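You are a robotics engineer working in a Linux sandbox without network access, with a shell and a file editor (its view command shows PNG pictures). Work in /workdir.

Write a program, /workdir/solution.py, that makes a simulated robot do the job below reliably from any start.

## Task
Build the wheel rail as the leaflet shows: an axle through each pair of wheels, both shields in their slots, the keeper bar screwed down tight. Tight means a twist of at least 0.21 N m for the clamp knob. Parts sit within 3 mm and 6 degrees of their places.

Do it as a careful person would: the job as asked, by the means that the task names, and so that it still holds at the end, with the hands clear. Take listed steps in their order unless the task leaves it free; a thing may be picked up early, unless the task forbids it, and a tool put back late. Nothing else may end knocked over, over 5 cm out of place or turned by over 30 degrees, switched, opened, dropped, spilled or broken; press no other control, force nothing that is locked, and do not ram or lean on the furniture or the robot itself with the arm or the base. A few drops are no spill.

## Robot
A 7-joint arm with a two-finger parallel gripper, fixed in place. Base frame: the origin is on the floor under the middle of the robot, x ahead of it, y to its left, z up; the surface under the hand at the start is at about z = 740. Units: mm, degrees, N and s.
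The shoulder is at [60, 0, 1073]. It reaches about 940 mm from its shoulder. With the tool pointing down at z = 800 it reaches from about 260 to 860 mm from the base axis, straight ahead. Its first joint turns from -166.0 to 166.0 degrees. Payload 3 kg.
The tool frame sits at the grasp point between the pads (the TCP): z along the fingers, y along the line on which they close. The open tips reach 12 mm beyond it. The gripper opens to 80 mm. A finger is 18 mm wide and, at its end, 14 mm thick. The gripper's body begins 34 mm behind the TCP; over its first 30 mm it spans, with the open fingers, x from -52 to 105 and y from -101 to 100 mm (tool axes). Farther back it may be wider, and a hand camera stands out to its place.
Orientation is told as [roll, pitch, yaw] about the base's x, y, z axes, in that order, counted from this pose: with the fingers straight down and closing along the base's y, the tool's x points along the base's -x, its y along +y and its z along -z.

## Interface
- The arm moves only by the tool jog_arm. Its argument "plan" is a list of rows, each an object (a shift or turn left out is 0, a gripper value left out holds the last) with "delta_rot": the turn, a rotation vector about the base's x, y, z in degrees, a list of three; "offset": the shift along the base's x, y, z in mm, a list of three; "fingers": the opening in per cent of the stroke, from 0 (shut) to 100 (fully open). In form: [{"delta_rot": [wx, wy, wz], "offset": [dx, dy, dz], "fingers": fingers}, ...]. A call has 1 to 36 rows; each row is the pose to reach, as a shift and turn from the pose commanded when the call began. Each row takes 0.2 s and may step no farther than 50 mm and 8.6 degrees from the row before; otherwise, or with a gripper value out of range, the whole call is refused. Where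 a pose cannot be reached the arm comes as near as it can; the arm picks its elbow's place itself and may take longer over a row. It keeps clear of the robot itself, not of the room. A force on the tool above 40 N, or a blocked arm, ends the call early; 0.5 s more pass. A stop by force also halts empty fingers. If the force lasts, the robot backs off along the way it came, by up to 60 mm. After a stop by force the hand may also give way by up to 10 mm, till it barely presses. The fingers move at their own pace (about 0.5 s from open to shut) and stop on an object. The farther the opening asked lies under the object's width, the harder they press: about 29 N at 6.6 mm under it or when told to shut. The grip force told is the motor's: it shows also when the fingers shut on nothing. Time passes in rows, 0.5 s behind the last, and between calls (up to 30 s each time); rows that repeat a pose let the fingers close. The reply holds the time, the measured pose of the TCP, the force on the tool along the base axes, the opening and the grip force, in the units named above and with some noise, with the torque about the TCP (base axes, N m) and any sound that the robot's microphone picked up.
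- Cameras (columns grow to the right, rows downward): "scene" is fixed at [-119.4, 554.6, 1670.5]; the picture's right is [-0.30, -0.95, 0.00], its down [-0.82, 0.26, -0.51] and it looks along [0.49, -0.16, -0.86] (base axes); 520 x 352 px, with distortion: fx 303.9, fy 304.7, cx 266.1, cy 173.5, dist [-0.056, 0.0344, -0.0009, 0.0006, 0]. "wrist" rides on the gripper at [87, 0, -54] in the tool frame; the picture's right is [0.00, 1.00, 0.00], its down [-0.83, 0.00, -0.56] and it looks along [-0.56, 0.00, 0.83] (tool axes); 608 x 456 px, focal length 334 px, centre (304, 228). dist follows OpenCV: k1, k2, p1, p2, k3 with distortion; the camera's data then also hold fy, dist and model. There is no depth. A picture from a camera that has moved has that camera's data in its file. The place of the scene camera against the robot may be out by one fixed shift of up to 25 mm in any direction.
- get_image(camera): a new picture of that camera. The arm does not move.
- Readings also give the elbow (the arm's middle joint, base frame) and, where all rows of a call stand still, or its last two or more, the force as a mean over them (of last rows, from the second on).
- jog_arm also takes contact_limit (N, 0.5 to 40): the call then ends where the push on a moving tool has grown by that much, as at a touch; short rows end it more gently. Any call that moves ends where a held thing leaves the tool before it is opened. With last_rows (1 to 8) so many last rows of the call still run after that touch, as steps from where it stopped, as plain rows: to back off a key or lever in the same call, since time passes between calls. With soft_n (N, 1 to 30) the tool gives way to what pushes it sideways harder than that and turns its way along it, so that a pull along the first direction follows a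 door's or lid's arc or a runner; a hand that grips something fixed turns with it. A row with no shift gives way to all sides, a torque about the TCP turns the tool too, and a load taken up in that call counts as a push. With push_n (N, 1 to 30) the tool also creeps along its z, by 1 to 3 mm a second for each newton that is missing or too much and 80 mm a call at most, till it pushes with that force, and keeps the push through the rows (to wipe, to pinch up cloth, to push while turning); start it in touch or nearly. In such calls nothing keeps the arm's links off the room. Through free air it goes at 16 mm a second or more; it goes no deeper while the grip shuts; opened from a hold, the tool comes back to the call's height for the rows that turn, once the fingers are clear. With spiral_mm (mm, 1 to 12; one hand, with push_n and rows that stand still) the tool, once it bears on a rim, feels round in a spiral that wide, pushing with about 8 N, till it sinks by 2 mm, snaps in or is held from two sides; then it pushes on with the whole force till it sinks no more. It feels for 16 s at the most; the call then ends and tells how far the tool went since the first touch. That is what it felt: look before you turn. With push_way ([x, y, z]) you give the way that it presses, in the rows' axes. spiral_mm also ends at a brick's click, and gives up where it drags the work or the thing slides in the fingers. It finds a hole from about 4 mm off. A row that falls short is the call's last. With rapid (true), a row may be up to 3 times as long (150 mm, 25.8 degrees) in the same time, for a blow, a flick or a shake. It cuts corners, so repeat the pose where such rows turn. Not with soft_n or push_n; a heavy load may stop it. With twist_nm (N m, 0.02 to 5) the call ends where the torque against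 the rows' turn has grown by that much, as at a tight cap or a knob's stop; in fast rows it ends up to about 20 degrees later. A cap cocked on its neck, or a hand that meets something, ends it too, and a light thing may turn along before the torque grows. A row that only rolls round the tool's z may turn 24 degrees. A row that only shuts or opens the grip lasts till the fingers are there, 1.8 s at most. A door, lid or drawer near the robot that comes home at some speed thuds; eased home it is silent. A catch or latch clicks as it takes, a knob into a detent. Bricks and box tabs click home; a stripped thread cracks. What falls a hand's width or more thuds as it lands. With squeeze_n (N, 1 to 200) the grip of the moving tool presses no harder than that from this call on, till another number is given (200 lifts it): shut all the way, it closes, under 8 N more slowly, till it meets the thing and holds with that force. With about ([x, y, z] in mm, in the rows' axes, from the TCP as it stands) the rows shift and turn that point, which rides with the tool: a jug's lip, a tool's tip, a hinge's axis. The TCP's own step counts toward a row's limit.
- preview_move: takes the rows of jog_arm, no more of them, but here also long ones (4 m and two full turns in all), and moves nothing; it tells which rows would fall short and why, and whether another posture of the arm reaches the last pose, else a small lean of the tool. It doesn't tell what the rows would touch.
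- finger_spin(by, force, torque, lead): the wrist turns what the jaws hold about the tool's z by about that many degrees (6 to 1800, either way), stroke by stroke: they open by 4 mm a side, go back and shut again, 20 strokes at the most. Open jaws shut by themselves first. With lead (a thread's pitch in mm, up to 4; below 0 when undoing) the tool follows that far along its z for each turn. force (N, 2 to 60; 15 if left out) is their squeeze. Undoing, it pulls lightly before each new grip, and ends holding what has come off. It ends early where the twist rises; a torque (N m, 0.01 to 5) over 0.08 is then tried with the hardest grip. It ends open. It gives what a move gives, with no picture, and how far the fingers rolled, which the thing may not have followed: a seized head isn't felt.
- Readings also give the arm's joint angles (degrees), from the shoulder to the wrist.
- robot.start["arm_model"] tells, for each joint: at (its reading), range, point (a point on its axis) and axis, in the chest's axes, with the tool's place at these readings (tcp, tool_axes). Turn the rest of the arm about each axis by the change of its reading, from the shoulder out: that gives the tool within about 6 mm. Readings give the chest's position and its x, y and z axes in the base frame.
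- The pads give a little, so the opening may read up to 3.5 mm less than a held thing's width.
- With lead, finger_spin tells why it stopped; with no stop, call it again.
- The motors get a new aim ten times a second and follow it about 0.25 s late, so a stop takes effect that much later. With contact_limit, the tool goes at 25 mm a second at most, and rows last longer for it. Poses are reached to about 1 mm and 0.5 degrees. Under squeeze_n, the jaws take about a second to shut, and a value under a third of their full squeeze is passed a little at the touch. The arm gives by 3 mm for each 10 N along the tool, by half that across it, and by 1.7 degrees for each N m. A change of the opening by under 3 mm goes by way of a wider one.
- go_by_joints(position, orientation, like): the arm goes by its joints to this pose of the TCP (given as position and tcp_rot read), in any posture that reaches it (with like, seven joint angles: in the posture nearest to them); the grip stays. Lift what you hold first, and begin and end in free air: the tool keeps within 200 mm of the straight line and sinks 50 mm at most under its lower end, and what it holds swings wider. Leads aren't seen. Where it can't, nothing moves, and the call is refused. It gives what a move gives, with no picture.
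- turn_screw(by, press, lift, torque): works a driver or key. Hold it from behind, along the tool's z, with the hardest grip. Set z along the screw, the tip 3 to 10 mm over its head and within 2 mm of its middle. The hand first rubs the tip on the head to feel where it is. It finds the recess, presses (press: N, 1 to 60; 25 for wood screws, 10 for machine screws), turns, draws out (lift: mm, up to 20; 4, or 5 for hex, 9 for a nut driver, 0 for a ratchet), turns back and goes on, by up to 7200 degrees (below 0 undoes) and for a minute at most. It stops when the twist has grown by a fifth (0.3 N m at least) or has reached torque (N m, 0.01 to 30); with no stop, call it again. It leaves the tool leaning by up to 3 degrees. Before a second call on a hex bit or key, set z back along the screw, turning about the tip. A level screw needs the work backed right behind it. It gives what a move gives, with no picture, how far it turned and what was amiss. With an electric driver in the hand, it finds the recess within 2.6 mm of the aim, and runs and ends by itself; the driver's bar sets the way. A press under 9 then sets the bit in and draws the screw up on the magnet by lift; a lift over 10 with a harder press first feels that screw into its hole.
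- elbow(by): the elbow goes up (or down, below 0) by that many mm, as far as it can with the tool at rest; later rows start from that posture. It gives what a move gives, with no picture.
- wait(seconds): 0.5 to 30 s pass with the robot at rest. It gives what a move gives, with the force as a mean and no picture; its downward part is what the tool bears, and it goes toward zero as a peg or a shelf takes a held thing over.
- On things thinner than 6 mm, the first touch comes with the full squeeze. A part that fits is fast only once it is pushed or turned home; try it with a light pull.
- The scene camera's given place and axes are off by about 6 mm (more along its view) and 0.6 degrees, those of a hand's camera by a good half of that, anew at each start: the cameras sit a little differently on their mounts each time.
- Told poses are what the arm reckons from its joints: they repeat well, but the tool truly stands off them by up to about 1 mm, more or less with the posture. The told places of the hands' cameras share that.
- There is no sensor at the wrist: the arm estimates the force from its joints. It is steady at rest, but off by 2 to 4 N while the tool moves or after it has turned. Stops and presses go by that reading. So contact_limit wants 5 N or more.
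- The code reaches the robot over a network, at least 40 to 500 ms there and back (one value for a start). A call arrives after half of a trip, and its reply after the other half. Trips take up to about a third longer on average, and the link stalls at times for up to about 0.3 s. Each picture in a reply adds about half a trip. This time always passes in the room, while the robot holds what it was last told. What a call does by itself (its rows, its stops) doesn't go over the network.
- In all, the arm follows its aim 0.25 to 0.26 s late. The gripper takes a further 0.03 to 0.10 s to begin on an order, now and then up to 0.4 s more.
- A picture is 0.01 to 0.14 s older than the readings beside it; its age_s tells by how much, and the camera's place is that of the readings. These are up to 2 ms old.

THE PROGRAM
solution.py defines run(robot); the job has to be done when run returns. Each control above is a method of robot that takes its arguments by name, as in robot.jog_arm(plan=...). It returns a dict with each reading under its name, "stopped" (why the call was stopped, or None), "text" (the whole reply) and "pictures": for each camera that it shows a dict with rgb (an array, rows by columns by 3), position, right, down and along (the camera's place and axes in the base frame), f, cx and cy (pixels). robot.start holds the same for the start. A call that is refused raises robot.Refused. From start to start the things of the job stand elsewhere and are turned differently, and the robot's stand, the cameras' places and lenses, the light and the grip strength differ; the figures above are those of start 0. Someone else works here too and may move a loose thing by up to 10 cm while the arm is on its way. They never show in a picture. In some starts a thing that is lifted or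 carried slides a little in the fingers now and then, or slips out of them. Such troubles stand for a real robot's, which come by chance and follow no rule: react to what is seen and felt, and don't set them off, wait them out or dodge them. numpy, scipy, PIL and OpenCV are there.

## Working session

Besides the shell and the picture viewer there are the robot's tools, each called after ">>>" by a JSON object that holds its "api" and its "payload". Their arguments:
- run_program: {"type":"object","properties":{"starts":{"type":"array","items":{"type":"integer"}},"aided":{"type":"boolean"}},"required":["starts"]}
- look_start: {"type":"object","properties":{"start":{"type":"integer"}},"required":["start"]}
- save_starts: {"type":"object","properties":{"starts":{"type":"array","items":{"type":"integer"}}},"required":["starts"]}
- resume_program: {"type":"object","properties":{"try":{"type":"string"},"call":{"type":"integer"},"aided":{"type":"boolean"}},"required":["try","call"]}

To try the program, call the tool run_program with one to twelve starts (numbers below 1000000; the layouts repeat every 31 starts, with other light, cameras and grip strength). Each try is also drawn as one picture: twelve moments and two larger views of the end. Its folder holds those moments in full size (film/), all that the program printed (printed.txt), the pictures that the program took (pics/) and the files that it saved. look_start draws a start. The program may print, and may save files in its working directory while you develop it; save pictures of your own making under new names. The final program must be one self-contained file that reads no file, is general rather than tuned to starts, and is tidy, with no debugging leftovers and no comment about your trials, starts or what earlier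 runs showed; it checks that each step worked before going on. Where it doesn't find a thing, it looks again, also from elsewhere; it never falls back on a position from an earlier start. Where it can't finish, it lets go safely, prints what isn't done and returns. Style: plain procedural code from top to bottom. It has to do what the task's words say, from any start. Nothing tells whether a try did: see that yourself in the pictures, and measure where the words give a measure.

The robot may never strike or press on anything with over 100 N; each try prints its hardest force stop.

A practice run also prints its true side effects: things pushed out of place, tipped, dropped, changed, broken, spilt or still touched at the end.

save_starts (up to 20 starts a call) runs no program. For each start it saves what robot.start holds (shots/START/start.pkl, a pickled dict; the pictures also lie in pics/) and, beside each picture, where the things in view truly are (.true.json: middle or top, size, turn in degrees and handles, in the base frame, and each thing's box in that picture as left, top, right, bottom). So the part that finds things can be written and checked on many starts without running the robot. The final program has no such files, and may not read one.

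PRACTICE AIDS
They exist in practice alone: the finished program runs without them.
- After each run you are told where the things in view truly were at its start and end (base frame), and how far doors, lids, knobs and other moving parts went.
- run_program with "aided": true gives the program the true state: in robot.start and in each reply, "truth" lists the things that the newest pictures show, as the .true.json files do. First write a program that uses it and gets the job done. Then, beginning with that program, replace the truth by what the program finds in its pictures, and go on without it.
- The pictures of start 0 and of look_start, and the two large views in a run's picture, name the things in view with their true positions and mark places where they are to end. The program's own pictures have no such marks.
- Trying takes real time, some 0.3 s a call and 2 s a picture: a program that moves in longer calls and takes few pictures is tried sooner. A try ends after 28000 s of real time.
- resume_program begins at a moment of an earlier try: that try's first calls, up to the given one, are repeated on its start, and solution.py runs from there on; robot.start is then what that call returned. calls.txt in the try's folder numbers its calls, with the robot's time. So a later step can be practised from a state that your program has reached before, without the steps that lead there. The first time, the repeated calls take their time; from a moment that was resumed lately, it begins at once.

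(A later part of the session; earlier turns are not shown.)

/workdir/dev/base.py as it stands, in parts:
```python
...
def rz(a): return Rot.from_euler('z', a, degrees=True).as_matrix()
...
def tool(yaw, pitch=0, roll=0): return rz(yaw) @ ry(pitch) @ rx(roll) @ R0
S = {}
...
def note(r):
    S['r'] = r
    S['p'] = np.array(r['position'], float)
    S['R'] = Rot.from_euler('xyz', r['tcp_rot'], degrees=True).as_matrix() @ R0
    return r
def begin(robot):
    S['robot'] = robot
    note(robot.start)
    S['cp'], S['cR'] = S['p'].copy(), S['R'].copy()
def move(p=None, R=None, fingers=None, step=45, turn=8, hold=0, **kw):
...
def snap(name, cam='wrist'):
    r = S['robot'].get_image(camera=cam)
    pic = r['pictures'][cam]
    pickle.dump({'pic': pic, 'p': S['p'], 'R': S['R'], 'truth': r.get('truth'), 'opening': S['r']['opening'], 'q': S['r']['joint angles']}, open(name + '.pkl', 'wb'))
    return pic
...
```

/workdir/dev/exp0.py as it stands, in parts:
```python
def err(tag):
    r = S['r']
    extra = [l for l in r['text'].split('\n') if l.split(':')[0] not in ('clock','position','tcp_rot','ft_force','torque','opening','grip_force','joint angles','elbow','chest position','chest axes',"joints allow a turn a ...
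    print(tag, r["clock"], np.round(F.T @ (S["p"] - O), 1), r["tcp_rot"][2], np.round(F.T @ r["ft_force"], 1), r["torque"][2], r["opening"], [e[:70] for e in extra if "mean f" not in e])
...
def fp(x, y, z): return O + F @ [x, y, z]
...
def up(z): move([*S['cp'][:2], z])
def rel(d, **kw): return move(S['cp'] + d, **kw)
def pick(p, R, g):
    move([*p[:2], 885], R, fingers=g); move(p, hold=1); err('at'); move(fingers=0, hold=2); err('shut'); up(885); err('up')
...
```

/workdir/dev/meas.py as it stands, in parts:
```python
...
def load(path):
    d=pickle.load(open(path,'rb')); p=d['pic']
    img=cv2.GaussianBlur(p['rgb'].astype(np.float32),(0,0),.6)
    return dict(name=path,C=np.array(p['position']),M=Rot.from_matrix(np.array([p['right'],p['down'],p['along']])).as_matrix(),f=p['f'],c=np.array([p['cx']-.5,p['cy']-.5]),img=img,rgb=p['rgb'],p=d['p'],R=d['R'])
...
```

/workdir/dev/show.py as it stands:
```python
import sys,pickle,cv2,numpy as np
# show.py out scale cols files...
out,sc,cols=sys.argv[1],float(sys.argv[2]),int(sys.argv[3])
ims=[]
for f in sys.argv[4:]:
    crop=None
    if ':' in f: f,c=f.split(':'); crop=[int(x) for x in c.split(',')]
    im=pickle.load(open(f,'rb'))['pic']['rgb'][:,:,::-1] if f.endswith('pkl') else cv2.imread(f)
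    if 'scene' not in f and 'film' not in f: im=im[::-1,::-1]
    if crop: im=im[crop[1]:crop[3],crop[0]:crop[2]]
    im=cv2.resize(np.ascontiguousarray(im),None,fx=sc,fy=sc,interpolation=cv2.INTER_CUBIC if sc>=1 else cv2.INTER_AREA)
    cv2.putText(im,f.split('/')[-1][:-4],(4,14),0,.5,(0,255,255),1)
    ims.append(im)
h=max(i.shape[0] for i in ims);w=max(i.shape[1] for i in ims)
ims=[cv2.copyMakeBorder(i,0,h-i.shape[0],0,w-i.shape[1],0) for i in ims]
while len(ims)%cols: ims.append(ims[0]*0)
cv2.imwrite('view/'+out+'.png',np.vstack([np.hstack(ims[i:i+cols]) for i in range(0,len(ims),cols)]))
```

View /workdir/view/a.png

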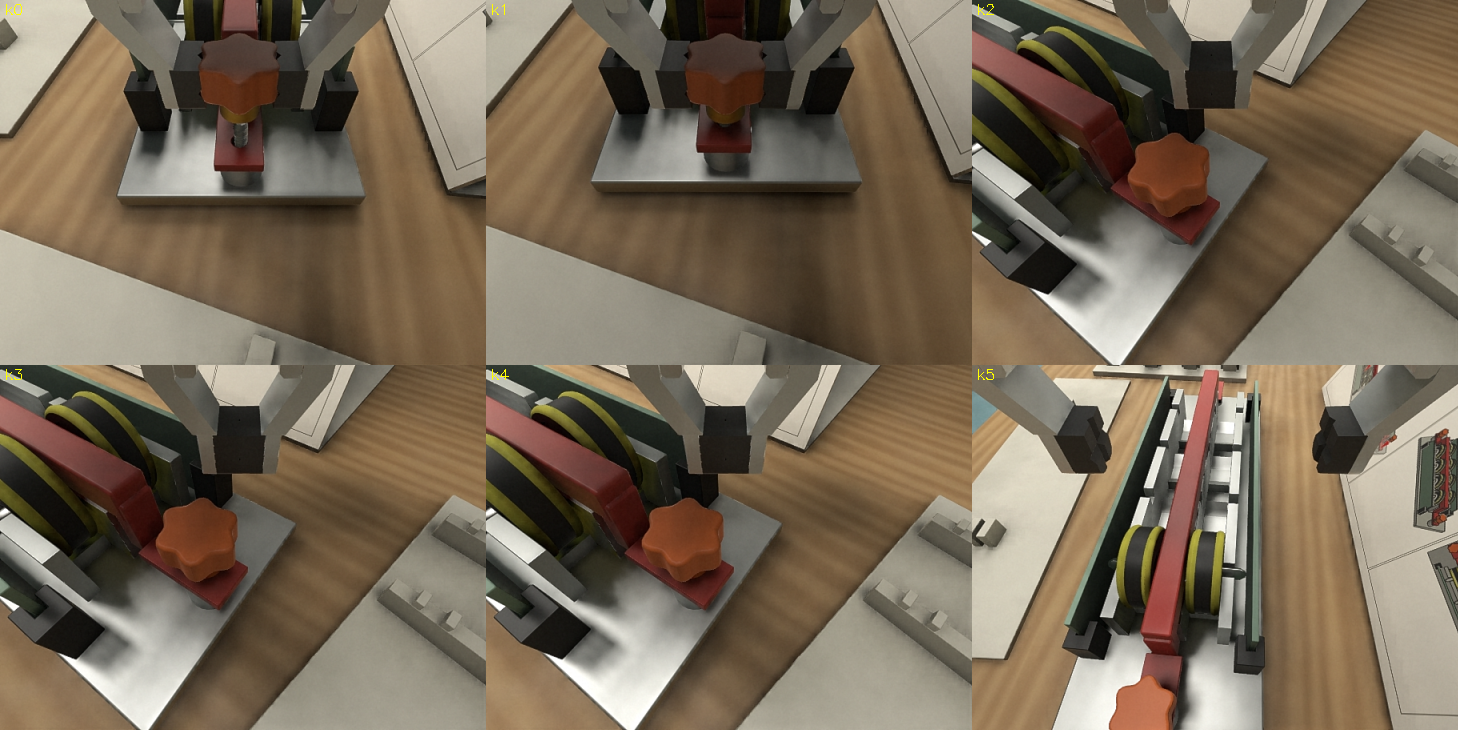

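```bash
cd /workdir; cat dev/base.py dev/exp0.py > solution.py; cat >> solution.py <<'E'
def run(robot):
    begin(robot)
    move([540, 100, 885], tool(67))
    pick(np.array([553, 78, 763]), tool(67), 45)
    R = tool(FY + 210)
    move(fp(178, 0, 885), R); move(fp(178, 0, 814), hold=2); snap('k0')
    rel([0, 0, -20], step=3, contact_limit=6); snap('k1')
    for i in range(50):
        r = note(robot.jog_arm(plan=[{'delta_rot': [0, 0, -a], 'offset': [0, 0, -a / 360]} for a in np.arange(7.5, 61, 7.5)], twist_nm=0.6)); err('turn%d' % i)
        if r['stopped']: break
        note(robot.jog_arm(plan=[{'fingers': 40}] + [{'delta_rot': [0, 0, a]} for a in (20, 40, 60, 60)] + [{'delta_rot': [0, 0, 60], 'fingers': 0}]))
        if i in (5, 11): snap('s%d' % i)
    snap('k2')
    move(fingers=32); err('open'); snap('k3'); move(fingers=0); err('shut')
    for i in range(14):
        r = note(robot.jog_arm(plan=[{'delta_rot': [0, 0, -2]}] * 4)); print(r['tcp_rot'][2], r['torque'][2], r['opening'], [k for k in r if 'sound' in k], end=' | ')
    snap('k4'); move(fingers=32); err('open')
    S['cp'], S['cR'] = S['p'], S['R']
    up(885)
E
```

```text
(no output)
```

>>> {"api": "resume_program", "payload": {"try": "008_start2", "call": 108}}

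```text
start 2: the program ran to its end; ended at 350 s after 106 calls; force stops 0; side effects: none; picture: runs/011_start2/film.png
truly, at the start (base frame, mm): wheel rail frame middle [524.0, 416.0, 764.0], turned 140.0 degrees; rail wheel middle [120.0, 554.0, 779.0], turned -45.0 degrees; rail wheel middle [182.0, 492.0, 779.0], turned -45.0 degrees; rail wheel middle [164.0, 598.0, 779.0], turned -45.0 degrees; rail wheel middle [226.0, 536.0, 779.0], turned -45.0 degrees; rail wheel middle [207.0, 642.0, 779.0], turned -45.0 degrees; rail wheel middle [270.0, 580.0, 779.0], turned -45.0 degrees; rail wheel middle [251.0, 686.0, 779.0], turned -45.0 degrees; rail wheel middle [313.0, 624.0, 779.0], turned -45.0 degrees; steel axle middle [762.0, 260.0, 766.0], turned -58.0 degrees; steel axle middle [785.0, 223.0, 766.0], turned -58.0 degrees; steel axle middle [809.0, 186.0, 766.0], turned -58.0 degrees; steel axle middle [832.0, 148.0, 766.0], turned -58.0 degrees; side shield middle [329.0, 270.0, 768.0], turned -42.0 degrees; side shield middle [357.0, 301.0, 768.0], turned -42.0 degrees; keeper bar middle [386.0, 334.0, 764.0], turned -42.0 degrees
truly, at the end (base frame, mm): wheel rail frame middle [524.0, 416.0, 764.0], turned 140.0 degrees; rail wheel middle [586.0, 339.0, 783.0], turned -40.0 degrees; rail wheel middle [611.0, 370.0, 783.0], turned -40.0 degrees; rail wheel middle [164.0, 598.0, 779.0], turned -45.0 degrees; rail wheel middle [226.0, 536.0, 779.0], turned -45.0 degrees; rail wheel middle [207.0, 642.0, 779.0], turned -45.0 degrees; rail wheel middle [270.0, 580.0, 779.0], turned -45.0 degrees; rail wheel middle [251.0, 686.0, 779.0], turned -45.0 degrees; rail wheel middle [313.0, 624.0, 779.0], turned -45.0 degrees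; steel axle middle [598.0, 354.0, 784.0], turned -40.0 degrees; steel axle middle [785.0, 223.0, 766.0], turned -58.0 degrees; steel axle middle [809.0, 186.0, 766.0], turned -58.0 degrees; steel axle middle [832.0, 148.0, 766.0], turned -58.0 degrees; side shield middle [493.0, 376.0, 775.0], turned -39.0 degrees; side shield middle [557.0, 454.0, 775.0], turned -40.0 degrees; keeper bar middle [524.0, 416.0, 787.0], turned -40.0 degrees
.1 -1.3] 0.11 24.5 []
turn9 197.5 [177.8   0.2 800.6] 110.2 [ 4.4 -4.1  1. ] 0.08 24.8 []
turn10 202.2 [177.7   0.2 800.3] 110.3 [-1.6 -0.6  1. ] 0.23 24.8 []
turn11 207.0 [177.7   0.2 800.2] 110.3 [-0.  -1.7  0. ] -0.03 24.8 []
turn12 211.8 [177.6   0.3 800.4] 110.3 [ 1.4 -2.3  4.8] -0.09 24.5 []
turn13 216.2 [177.3   0.4 799.1] 110.4 [ 0.2  0.5 -1.2] 0.2 24.8 []
turn14 221.1 [177.3   0.4 799.2] 110.2 [-0.4  1.4  0.8] 0.17 24.8 []
turn15 225.7 [177.8   0.2 799.3] 110.4 [ 3.5 -0.8 -1.3] -0.04 24.8 []
turn16 230.7 [177.8   0.2 799.5] 110.3 [ 4.5 -0.1 -1.6] 0.0 24.5 []
turn17 235.4 [177.7   0.2 798.9] 110.5 [ 0.3 -1.6  2.2] -0.03 24.8 []
turn18 240.1 [177.5   0.2 798.8] 110.4 [-1.3 -0.7  0.2] 0.03 24.8 []
turn19 244.8 [177.4   0.3 798.8] 110.3 [-2.3  0.4  2.7] 0.12 24.5 []
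turn20 249.6 [177.4   0.5 797.6] 110.2 [ 0.9  1.1 -0.4] 0.06 24.8 []
turn21 254.3 [177.7   0.5 797.9] 110.3 [ 2.4  0.6 -0.9] 0.14 24.8 []
turn22 259.9 [177.6   0.6 798.3] 110.2 [1.  1.2 2.7] 0.23 24.5 []
turn23 264.6 [177.6   0.6 797.6] 110.1 [3.5 3.3 2. ] -0.06 24.8 []
turn24 269.5 [177.4   0.6 797.7] 110.5 [1.5 2.  3. ] 0.29 24.8 []
turn25 274.1 [177.7   0.3 796.9] 110.3 [ 3.   3.3 -1. ] 0.06 24.8 []
turn26 278.9 [177.4   0.5 796.9] 110.5 [2.4 3.3 1.4] 0.18 24.8 []
turn27 283.4 [177.5   0.4 796.6] 110.1 [1.3 3.8 1.1] -0.04 24.8 []
turn28 288.1 [177.5   0.5 796.3] 110.2 [-0.6  0.8  2.4] -0.04 24.8 []
turn29 292.9 [177.6   0.4 796.4] 110.3 [4.6 2.3 1.3] 0.13 24.8 []
turn30 297.6 [177.4   0.5 795.9] 110.4 [-0.1 -1.3  1.2] 0.15 24.8 []
turn31 302.3 [177.2   0.3 796. ] 110.5 [ 0.2  0.4 -0.6] 0.18 24.8 []
turn32 306.6 [177.1   0.4 796. ] 110.3 [-0.6  2.  -1. ] 0.02 24.8 []
turn33 311.4 [177.1   0.9 795.9] 110.0 [-1.7  1.1  2.6] 0.11 24.8 []
turn34 316.3 [177.6   0.6 795.3] 110.1 [ 3.3  3.  -0.2] -0.07 24.8 []
turn35 321.0 [177.6   0.5 795.3] 110.3 [ 1.2  3.1 -0.6] 0.18 24.8 []
turn36 326.1 [177.3   0.5 794.9] 129.6 [-0.1 -1.9  2.7] -0.42 24.8 ['stopped in row 6: the torque grew by the amount asked; the commanded p']
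open 327.2 [177.3   0.3 794.8] 130.3 [1.2 0.1 0.3] 0.06 31.7 []
shut 328.5 [177.3   0.2 794.9] 130.2 [1.  1.2 0.9] 0.2 24.8 []
129.0 0.45 24.8 [] | 126.9 0.32 24.8 [] | 125.2 0.52 24.8 [] | 123.3 0.4 24.8 [] | 121.3 0.54 24.8 [] | 119.4 0.55 24.8 [] | 117.5 0.54 24.8 [] | 115.2 0.58 25.2 [] | 113.5 0.45 25.2 [] | 111.4 0.64 25.6 [] | 109.3 0.59 25.6 [] | 107.2 0.6 25.9 [] | 105.4 0.63 26.3 [] | 103.3 0.48 26.6 [] | open 348.7 [177.1   0.4 794.6] 102.2 [ 3.5 -3.6  0.3] 0.14 31.7 []
```

```bash
cd /workdir; R=$(ls -d runs/* | tail -1);  python3 dev/show.py a 1.5 4 $(for f in $R/*.pkl; do echo $f:170,0,440,220; done)
```

```text
(no output)
```

View /workdir/view/a.png

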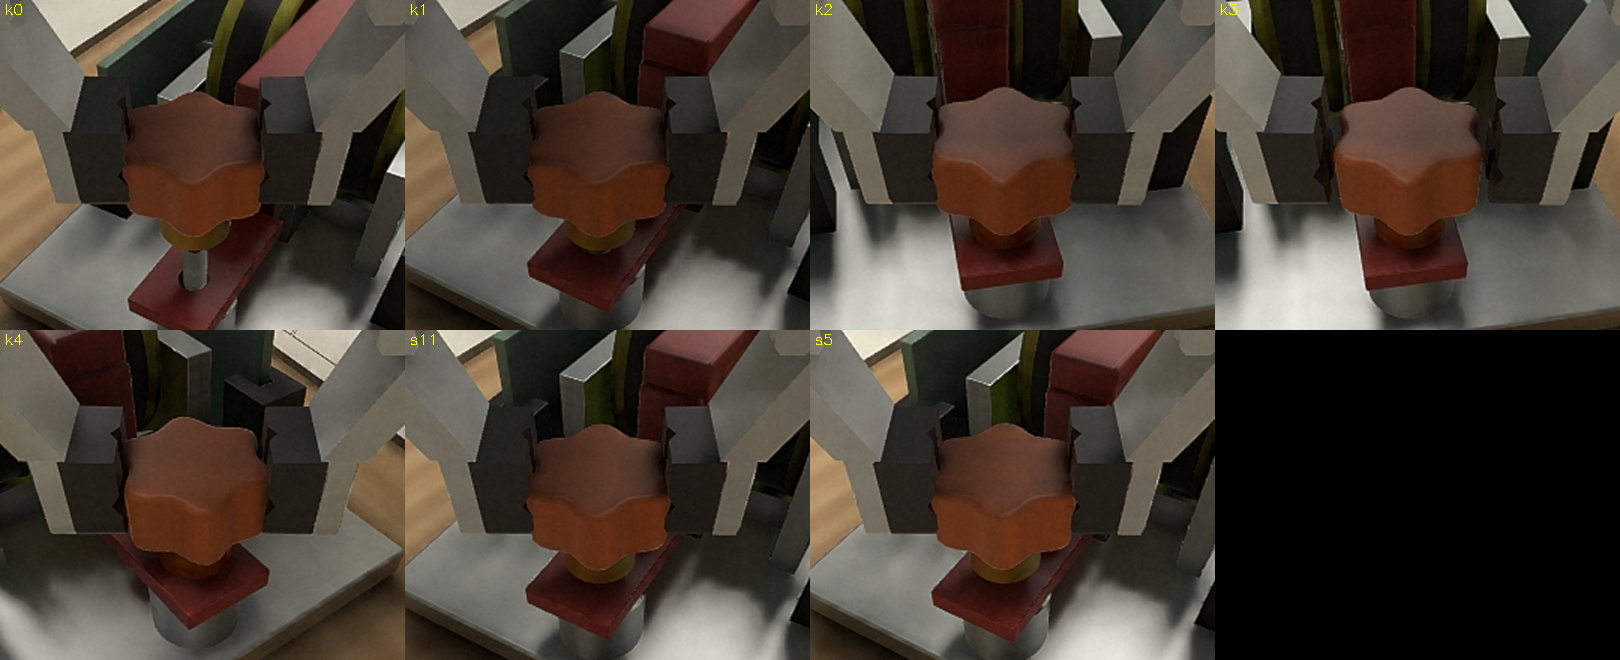

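```bash
cd /workdir
python3 - <<'E'
import pickle,json,numpy as np
o=[]
for s in range(31):
    d=pickle.load(open(f'shots/{s}/start.pkl','rb'));p=d['pictures']['scene']
    t=json.load(open(f'shots/{s}/pics/000_scene.true.json'))['things']
    c=p['position']+p['along']*(740-p['position'][2])/p['along'][2]
    az=lambda c:int(np.degrees(np.arctan2(c[1],c[0]-60)))
    a=[az(x['centre']) for x in t]
    o.append((s,az(c),a[0],min(a),max(a)))
print(o)
E
cat dev/base.py > solution.py; cat >> solution.py <<'E'
def run(robot):
    begin(robot)
    p = robot.start['pictures']['scene']
    c = p['position'] + p['along'] * (740 - p['position'][2]) / p['along'][2]
    az = np.degrees(np.arctan2(c[1], c[0] - 60))
    for i, d in enumerate((-38, 0, 38)):
        move(np.array([60, 0, 0]) + rz(az + d) @ [520, 0, 1100], tool(az + d, 20), hold=2)
        snap('sv%d' % i)
E
```

```text
[(0, 47, 49, 14, 90), (1, 47, 50, 14, 94), (2, 48, 41, 10, 83), (3, 46, 55, 14, 92), (4, 49, 42, 11, 79), (5, 40, 43, 9, 86), (6, 49, 47, 9, 87), (7, 54, 55, 16, 96), (8, 46, 52, 18, 89), (9, -9, -1, -32, 35), (10, 40, 45, 8, 89), (11, 50, 52, 14, 88), (12, 46, 46, 12, 83), (13, 41, 38, 11, 80), (14, 38, 44, 12, 84), (15, 44, 50, 16, 85), (16, 10, 17, -23, 56), (17, 48, 48, 3, 86), (18, 50, 52, 18, 92), (19, 45, 43, 10, 78), (20, 37, 49, 17, 82), (21, 54, 53, 12, 92), (22, 35, 42, 9, 80), (23, 53, 54, 20, 92), (24, 60, 60, 21, 94), (25, 49, 52, 18, 90), (26, 44, 45, 9, 86), (27, 51, 51, 14, 91), (28, 45, 56, 11, 91), (29, 45, 45, 11, 85), (30, 55, 50, 16, 90)]
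```

>>> {"api": "run_program", "payload": {"starts": [0,4,5,9,12,15,20,26], "aided": true}}

```text
start 0: the program ran to its end; ended at 12 s after 6 calls; force stops 0; side effects: none; picture: runs/012_start0/film.png
truly, at the start (base frame, mm): wheel rail frame middle [472.0, 481.0, 764.0], turned -40.0 degrees; rail wheel middle [56.0, 639.0, 779.0], turned -61.0 degrees; rail wheel middle [99.0, 562.0, 779.0], turned -61.0 degrees; rail wheel middle [110.0, 669.0, 779.0], turned -61.0 degrees; rail wheel middle [153.0, 593.0, 779.0], turned -61.0 degrees; rail wheel middle [164.0, 700.0, 779.0], turned -61.0 degrees; rail wheel middle [207.0, 623.0, 779.0], turned -61.0 degrees; rail wheel middle [218.0, 730.0, 779.0], turned -61.0 degrees; rail wheel middle [261.0, 653.0, 779.0], turned -61.0 degrees; steel axle middle [594.0, 249.0, 766.0], turned -43.0 degrees; steel axle middle [626.0, 219.0, 766.0], turned -43.0 degrees; steel axle middle [658.0, 189.0, 766.0], turned -43.0 degrees; steel axle middle [691.0, 159.0, 766.0], turned -43.0 degrees; side shield middle [287.0, 287.0, 768.0], turned -45.0 degrees; side shield middle [317.0, 317.0, 768.0], turned -45.0 degrees; keeper bar middle [392.0, 389.0, 759.0], turned 140.0 degrees
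truly, at the end (base frame, mm): wheel rail frame middle [472.0, 481.0, 764.0], turned -40.0 degrees; rail wheel middle [56.0, 639.0, 779.0], turned -61.0 degrees; rail wheel middle [99.0, 562.0, 779.0], turned -61.0 degrees; rail wheel middle [110.0, 669.0, 779.0], turned -61.0 degrees; rail wheel middle [153.0, 593.0, 779.0], turned -61.0 degrees; rail wheel middle [164.0, 700.0, 779.0], turned -61.0 degrees; rail wheel middle [207.0, 623.0, 779.0], turned -61.0 degrees; rail wheel middle [218.0, 730.0, 779.0], turned -61.0 degrees; rail wheel middle [261.0, 653.0, 779.0], turned -61.0 degrees; steel axle middle [594.0, 249.0, 766.0], turned -43.0 degrees; steel axle middle [626.0, 219.0, 766.0], turned -43.0 degrees; steel axle middle [658.0, 189.0, 766.0], turned -43.0 degrees; steel axle middle [691.0, 159.0, 766.0], turned -43.0 degrees; side shield middle [287.0, 287.0, 768.0], turned -45.0 degrees; side shield middle [317.0, 317.0, 768.0], turned -45.0 degrees; keeper bar middle [392.0, 389.0, 759.0], turned 140.0 degrees

start 4: the program ran to its end; ended at 12 s after 6 calls; force stops 0; side effects: none; picture: runs/012_start4/film.png
truly, at the start (base frame, mm): wheel rail frame middle [571.0, 461.0, 764.0], turned -39.0 degrees; rail wheel middle [184.0, 682.0, 779.0], turned -49.0 degrees; rail wheel middle [241.0, 616.0, 779.0], turned -49.0 degrees; rail wheel middle [231.0, 723.0, 779.0], turned -49.0 degrees; rail wheel middle [288.0, 656.0, 779.0], turned -49.0 degrees; rail wheel middle [278.0, 763.0, 779.0], turned -49.0 degrees; rail wheel middle [335.0, 697.0, 779.0], turned -49.0 degrees; rail wheel middle [325.0, 804.0, 779.0], turned -49.0 degrees; rail wheel middle [382.0, 737.0, 779.0], turned -49.0 degrees; steel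 axle middle [688.0, 238.0, 766.0], turned -45.0 degrees; steel axle middle [720.0, 207.0, 766.0], turned -45.0 degrees; steel axle middle [751.0, 176.0, 766.0], turned -45.0 degrees; steel axle middle [782.0, 145.0, 766.0], turned -45.0 degrees; side shield middle [341.0, 280.0, 768.0], turned -43.0 degrees; side shield middle [369.0, 311.0, 768.0], turned -43.0 degrees; keeper bar middle [399.0, 343.0, 764.0], turned -43.0 degrees
truly, at the end (base frame, mm): wheel rail frame middle [571.0, 461.0, 764.0], turned -39.0 degrees; rail wheel middle [184.0, 682.0, 779.0], turned -49.0 degrees; rail wheel middle [241.0, 616.0, 779.0], turned -49.0 degrees; rail wheel middle [231.0, 723.0, 779.0], turned -49.0 degrees; rail wheel middle [288.0, 656.0, 779.0], turned -49.0 degrees; rail wheel middle [278.0, 763.0, 779.0], turned -49.0 degrees; rail wheel middle [335.0, 697.0, 779.0], turned -49.0 degrees; rail wheel middle [325.0, 804.0, 779.0], turned -49.0 degrees; rail wheel middle [382.0, 737.0, 779.0], turned -49.0 degrees; steel axle middle [688.0, 238.0, 766.0], turned -45.0 degrees; steel axle middle [720.0, 207.0, 766.0], turned -45.0 degrees; steel axle middle [751.0, 176.0, 766.0], turned -45.0 degrees; steel axle middle [782.0, 145.0, 766.0], turned -45.0 degrees; side shield middle [341.0, 280.0, 768.0], turned -43.0 degrees; side shield middle [369.0, 311.0, 768.0], turned -43.0 degrees; keeper bar middle [399.0, 343.0, 764.0], turned -43.0 degrees

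start 5: the program ran to its end; ended at 10 s after 6 calls; force stops 0; side effects: none; picture: runs/012_start5/film.png
truly, at the start (base frame, mm): wheel rail frame middle [551.0, 462.0, 764.0], turned -50.0 degrees; rail wheel middle [90.0, 555.0, 779.0], turned -42.0 degrees; rail wheel middle [155.0, 496.0, 779.0], turned -42.0 degrees; rail wheel middle [131.0, 601.0, 779.0], turned -42.0 degrees; rail wheel middle [197.0, 542.0, 779.0], turned -42.0 degrees; rail wheel middle [173.0, 647.0, 779.0], turned -42.0 degrees; rail wheel middle [238.0, 588.0, 779.0], turned -42.0 degrees; rail wheel middle [214.0, 693.0, 779.0], turned -42.0 degrees; rail wheel middle [280.0, 634.0, 779.0], turned -42.0 degrees; steel axle middle [649.0, 203.0, 766.0], turned -44.0 degrees; steel axle middle [681.0, 172.0, 766.0], turned -44.0 degrees; steel axle middle [713.0, 142.0, 766.0], turned -44.0 degrees; steel axle middle [745.0, 111.0, 766.0], turned -44.0 degrees; side shield middle [350.0, 286.0, 768.0], turned -46.0 degrees; side shield middle [380.0, 315.0, 768.0], turned -46.0 degrees; keeper bar middle [412.0, 346.0, 764.0], turned -46.0 degrees
truly, at the end (base frame, mm): wheel rail frame middle [551.0, 462.0, 764.0], turned -50.0 degrees; rail wheel middle [90.0, 555.0, 779.0], turned -42.0 degrees; rail wheel middle [155.0, 496.0, 779.0], turned -42.0 degrees; rail wheel middle [131.0, 601.0, 779.0], turned -42.0 degrees; rail wheel middle [197.0, 542.0, 779.0], turned -42.0 degrees; rail wheel middle [173.0, 647.0, 779.0], turned -42.0 degrees; rail wheel middle [238.0, 588.0, 779.0], turned -42.0 degrees; rail wheel middle [214.0, 693.0, 779.0], turned -42.0 degrees; rail wheel middle [280.0, 634.0, 779.0], turned -42.0 degrees; side shield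 middle [350.0, 286.0, 768.0], turned -46.0 degrees; side shield middle [380.0, 315.0, 768.0], turned -46.0 degrees; keeper bar middle [412.0, 346.0, 764.0], turned -46.0 degrees; clamp knob middle [895.0, 144.0, 751.0], turned 64.0 degrees; wheel board middle [184.0, 595.0, 750.0], turned -42.0 degrees

start 9: the program ran to its end; ended at 9 s after 6 calls; force stops 0; side effects: none; picture: runs/012_start9/film.png
truly, at the start (base frame, mm): wheel rail frame middle [692.0, -15.0, 764.0], turned -92.0 degrees; rail wheel middle [522.0, 326.0, 779.0], turned -84.0 degrees; rail wheel middle [531.0, 239.0, 779.0], turned -84.0 degrees; rail wheel middle [584.0, 332.0, 779.0], turned -84.0 degrees; rail wheel middle [593.0, 245.0, 779.0], turned -84.0 degrees; rail wheel middle [646.0, 339.0, 779.0], turned -84.0 degrees; rail wheel middle [655.0, 251.0, 779.0], turned -84.0 degrees; rail wheel middle [708.0, 345.0, 779.0], turned -84.0 degrees; rail wheel middle [716.0, 257.0, 779.0], turned -84.0 degrees; steel axle middle [725.0, -294.0, 766.0], turned -93.0 degrees; steel axle middle [724.0, -338.0, 766.0], turned -93.0 degrees; steel axle middle [722.0, -382.0, 766.0], turned -93.0 degrees; steel axle middle [720.0, -426.0, 766.0], turned -93.0 degrees; side shield middle [480.0, -33.0, 768.0], turned -93.0 degrees; side shield middle [522.0, -35.0, 768.0], turned -93.0 degrees; keeper bar middle [566.0, -38.0, 764.0], turned -93.0 degrees
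truly, at the end (base frame, mm): wheel rail frame middle [692.0, -15.0, 764.0], turned -92.0 degrees; rail wheel middle [522.0, 326.0, 779.0], turned -84.0 degrees; rail wheel middle [531.0, 239.0, 779.0], turned -84.0 degrees; rail wheel middle [584.0, 332.0, 779.0], turned -84.0 degrees; rail wheel middle [593.0, 245.0, 779.0], turned -84.0 degrees; rail wheel middle [646.0, 339.0, 779.0], turned -84.0 degrees; rail wheel middle [655.0, 251.0, 779.0], turned -84.0 degrees; rail wheel middle [708.0, 345.0, 779.0], turned -84.0 degrees; rail wheel middle [716.0, 257.0, 779.0], turned -84.0 degrees; side shield middle [480.0, -33.0, 768.0], turned -93.0 degrees; side shield middle [522.0, -35.0, 768.0], turned -93.0 degrees; keeper bar middle [566.0, -38.0, 764.0], turned -93.0 degrees; clamp knob middle [644.0, -305.0, 759.0], turned -37.0 degrees; wheel board middle [619.0, 293.0, 750.0], turned -84.0 degrees

start 12: the program ran to its end; ended at 9 s after 6 calls; force stops 0; side effects: none; picture: runs/012_start12/film.png
truly, at the start (base frame, mm): wheel rail frame middle [544.0, 505.0, 764.0], turned -49.0 degrees; rail wheel middle [130.0, 591.0, 779.0], turned -21.0 degrees; rail wheel middle [212.0, 560.0, 779.0], turned -21.0 degrees; rail wheel middle [152.0, 649.0, 779.0], turned -21.0 degrees; rail wheel middle [234.0, 618.0, 779.0], turned -21.0 degrees; rail wheel middle [174.0, 707.0, 779.0], turned -21.0 degrees; rail wheel middle [256.0, 676.0, 779.0], turned -21.0 degrees; rail wheel middle [196.0, 765.0, 779.0], turned -21.0 degrees; rail wheel middle [279.0, 734.0, 779.0], turned -21.0 degrees; steel axle middle [698.0, 257.0, 766.0], turned -44.0 degrees; steel axle middle [730.0, 227.0, 766.0], turned -44.0 degrees;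 steel axle middle [762.0, 196.0, 766.0], turned -44.0 degrees; steel axle middle [793.0, 166.0, 766.0], turned -44.0 degrees; side shield middle [358.0, 287.0, 768.0], turned -45.0 degrees; side shield middle [387.0, 317.0, 768.0], turned -45.0 degrees; keeper bar middle [443.0, 430.0, 759.0], turned -47.0 degrees
truly, at the end (base frame, mm): wheel rail frame middle [544.0, 505.0, 764.0], turned -49.0 degrees; rail wheel middle [130.0, 591.0, 779.0], turned -21.0 degrees; rail wheel middle [212.0, 560.0, 779.0], turned -21.0 degrees; rail wheel middle [152.0, 649.0, 779.0], turned -21.0 degrees; rail wheel middle [234.0, 618.0, 779.0], turned -21.0 degrees; rail wheel middle [174.0, 707.0, 779.0], turned -21.0 degrees; rail wheel middle [256.0, 676.0, 779.0], turned -21.0 degrees; rail wheel middle [196.0, 765.0, 779.0], turned -21.0 degrees; rail wheel middle [279.0, 734.0, 779.0], turned -21.0 degrees; steel axle middle [698.0, 257.0, 766.0], turned -44.0 degrees; steel axle middle [730.0, 227.0, 766.0], turned -44.0 degrees; steel axle middle [762.0, 196.0, 766.0], turned -44.0 degrees; steel axle middle [793.0, 166.0, 766.0], turned -44.0 degrees; side shield middle [358.0, 287.0, 768.0], turned -45.0 degrees; side shield middle [387.0, 317.0, 768.0], turned -45.0 degrees; keeper bar middle [443.0, 430.0, 759.0], turned -47.0 degrees

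start 15: the program ran to its end; ended at 9 s after 6 calls; force stops 0; side effects: none; picture: runs/012_start15/film.png
truly, at the start (base frame, mm): wheel rail frame middle [525.0, 563.0, 764.0], turned -34.0 degrees; rail wheel middle [112.0, 698.0, 779.0], turned -55.0 degrees; rail wheel middle [163.0, 627.0, 779.0], turned -55.0 degrees; rail wheel middle [163.0, 734.0, 779.0], turned -55.0 degrees; rail wheel middle [214.0, 663.0, 779.0], turned -55.0 degrees; rail wheel middle [213.0, 770.0, 779.0], turned -55.0 degrees; rail wheel middle [264.0, 699.0, 779.0], turned -55.0 degrees; rail wheel middle [264.0, 806.0, 779.0], turned -55.0 degrees; rail wheel middle [315.0, 735.0, 779.0], turned -55.0 degrees; steel axle middle [718.0, 314.0, 766.0], turned -39.0 degrees; steel axle middle [752.0, 286.0, 766.0], turned -39.0 degrees; steel axle middle [786.0, 258.0, 766.0], turned -39.0 degrees; steel axle middle [820.0, 230.0, 766.0], turned -39.0 degrees; side shield middle [338.0, 361.0, 768.0], turned -44.0 degrees; side shield middle [367.0, 391.0, 768.0], turned -44.0 degrees; keeper bar middle [398.0, 423.0, 764.0], turned -44.0 degrees
truly, at the end (base frame, mm): wheel rail frame middle [525.0, 563.0, 764.0], turned -34.0 degrees; rail wheel middle [112.0, 698.0, 779.0], turned -55.0 degrees; rail wheel middle [163.0, 627.0, 779.0], turned -55.0 degrees; rail wheel middle [163.0, 734.0, 779.0], turned -55.0 degrees; rail wheel middle [214.0, 663.0, 779.0], turned -55.0 degrees; rail wheel middle [213.0, 770.0, 779.0], turned -55.0 degrees; rail wheel middle [264.0, 699.0, 779.0], turned -55.0 degrees; rail wheel middle [264.0, 806.0, 779.0], turned -55.0 degrees; rail wheel middle [315.0, 735.0, 779.0], turned -55.0 degrees; steel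 axle middle [718.0, 314.0, 766.0], turned -39.0 degrees; steel axle middle [752.0, 286.0, 766.0], turned -39.0 degrees; steel axle middle [786.0, 258.0, 766.0], turned -39.0 degrees; steel axle middle [820.0, 230.0, 766.0], turned -39.0 degrees; side shield middle [338.0, 361.0, 768.0], turned -44.0 degrees; side shield middle [367.0, 391.0, 768.0], turned -44.0 degrees; keeper bar middle [398.0, 423.0, 764.0], turned -44.0 degrees

start 20: the program ran to its end; ended at 8 s after 6 calls; force stops 0; side effects: none; picture: runs/012_start20/film.png
truly, at the start (base frame, mm): wheel rail frame middle [485.0, 493.0, 764.0], turned -50.0 degrees; rail wheel middle [156.0, 702.0, 779.0], turned -38.0 degrees; rail wheel middle [225.0, 648.0, 779.0], turned -38.0 degrees; rail wheel middle [194.0, 751.0, 779.0], turned -38.0 degrees; rail wheel middle [263.0, 697.0, 779.0], turned -38.0 degrees; rail wheel middle [232.0, 800.0, 779.0], turned -38.0 degrees; rail wheel middle [301.0, 745.0, 779.0], turned -38.0 degrees; rail wheel middle [271.0, 848.0, 779.0], turned -38.0 degrees; rail wheel middle [340.0, 794.0, 779.0], turned -38.0 degrees; steel axle middle [708.0, 330.0, 766.0], turned -51.0 degrees; steel axle middle [736.0, 296.0, 766.0], turned -51.0 degrees; steel axle middle [764.0, 262.0, 766.0], turned -51.0 degrees; steel axle middle [792.0, 228.0, 766.0], turned -51.0 degrees; side shield middle [290.0, 322.0, 768.0], turned -45.0 degrees; side shield middle [319.0, 352.0, 768.0], turned -45.0 degrees; keeper bar middle [332.0, 413.0, 764.0], turned 131.0 degrees
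truly, at the end (base frame, mm): wheel rail frame middle [485.0, 493.0, 764.0], turned -50.0 degrees; rail wheel middle [156.0, 702.0, 779.0], turned -38.0 degrees; rail wheel middle [225.0, 648.0, 779.0], turned -38.0 degrees; rail wheel middle [194.0, 751.0, 779.0], turned -38.0 degrees; rail wheel middle [263.0, 697.0, 779.0], turned -38.0 degrees; rail wheel middle [232.0, 800.0, 779.0], turned -38.0 degrees; rail wheel middle [301.0, 745.0, 779.0], turned -38.0 degrees; rail wheel middle [271.0, 848.0, 779.0], turned -38.0 degrees; rail wheel middle [340.0, 794.0, 779.0], turned -38.0 degrees; steel axle middle [708.0, 330.0, 766.0], turned -51.0 degrees; steel axle middle [736.0, 296.0, 766.0], turned -51.0 degrees; steel axle middle [764.0, 262.0, 766.0], turned -51.0 degrees; steel axle middle [792.0, 228.0, 766.0], turned -51.0 degrees; side shield middle [290.0, 322.0, 768.0], turned -45.0 degrees; side shield middle [319.0, 352.0, 768.0], turned -45.0 degrees; keeper bar middle [332.0, 413.0, 764.0], turned 131.0 degrees

start 26: the program ran to its end; ended at 9 s after 6 calls; force stops 0; side effects: none; picture: runs/012_start26/film.png
truly, at the start (base frame, mm): wheel rail frame middle [459.0, 409.0, 764.0], turned -46.0 degrees; rail wheel middle [107.0, 712.0, 779.0], turned -79.0 degrees; rail wheel middle [124.0, 625.0, 779.0], turned -79.0 degrees; rail wheel middle [168.0, 724.0, 779.0], turned -79.0 degrees; rail wheel middle [185.0, 637.0, 779.0], turned -79.0 degrees; rail wheel middle [229.0, 736.0, 779.0], turned -79.0 degrees; rail wheel middle [246.0, 649.0, 779.0], turned -79.0 degrees; rail wheel middle [290.0, 748.0, 779.0], turned -79.0 degrees; rail wheel middle [307.0, 661.0, 779.0], turned -79.0 degrees; steel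 axle middle [653.0, 203.0, 766.0], turned -45.0 degrees; steel axle middle [684.0, 171.0, 766.0], turned -45.0 degrees; steel axle middle [715.0, 140.0, 766.0], turned -45.0 degrees; steel axle middle [746.0, 109.0, 766.0], turned -45.0 degrees; side shield middle [313.0, 265.0, 768.0], turned -48.0 degrees; side shield middle [344.0, 293.0, 768.0], turned -48.0 degrees; keeper bar middle [377.0, 322.0, 764.0], turned -48.0 degrees
truly, at the end (base frame, mm): wheel rail frame middle [459.0, 409.0, 764.0], turned -46.0 degrees; rail wheel middle [107.0, 712.0, 779.0], turned -79.0 degrees; rail wheel middle [124.0, 625.0, 779.0], turned -79.0 degrees; rail wheel middle [168.0, 724.0, 779.0], turned -79.0 degrees; rail wheel middle [185.0, 637.0, 779.0], turned -79.0 degrees; rail wheel middle [229.0, 736.0, 779.0], turned -79.0 degrees; rail wheel middle [246.0, 649.0, 779.0], turned -79.0 degrees; rail wheel middle [290.0, 748.0, 779.0], turned -79.0 degrees; rail wheel middle [307.0, 661.0, 779.0], turned -79.0 degrees; side shield middle [313.0, 265.0, 768.0], turned -48.0 degrees; side shield middle [344.0, 293.0, 768.0], turned -48.0 degrees; keeper bar middle [377.0, 322.0, 764.0], turned -48.0 degrees; clamp knob middle [517.0, 37.0, 751.0], turned 71.0 degrees; wheel board middle [207.0, 688.0, 750.0], turned -79.0 degrees
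```

```bash
cd /workdir; ls --full-time runs/01[2-9]*/printed.txt | cut -c30-; python3 dev/show.py a 0.75 3 $(for r in runs/01[2-9]_start{4,9,12,26}; do echo $r/sv{2,1,0}.pkl; done)
```

```text
26-12-22 21:46:02.714727433 +0000 runs/012_start0/printed.txt
26-12-22 21:46:30.372097705 +0000 runs/012_start12/printed.txt
26-12-22 21:46:03.064613743 +0000 runs/012_start15/printed.txt
26-12-22 21:46:30.036664075 +0000 runs/012_start20/printed.txt
26-12-22 21:46:25.443776150 +0000 runs/012_start26/printed.txt
26-12-22 21:46:02.710445050 +0000 runs/012_start4/printed.txt
26-12-22 21:46:29.249400832 +0000 runs/012_start5/printed.txt
26-12-22 21:46:02.288347703 +0000 runs/012_start9/printed.txt
```

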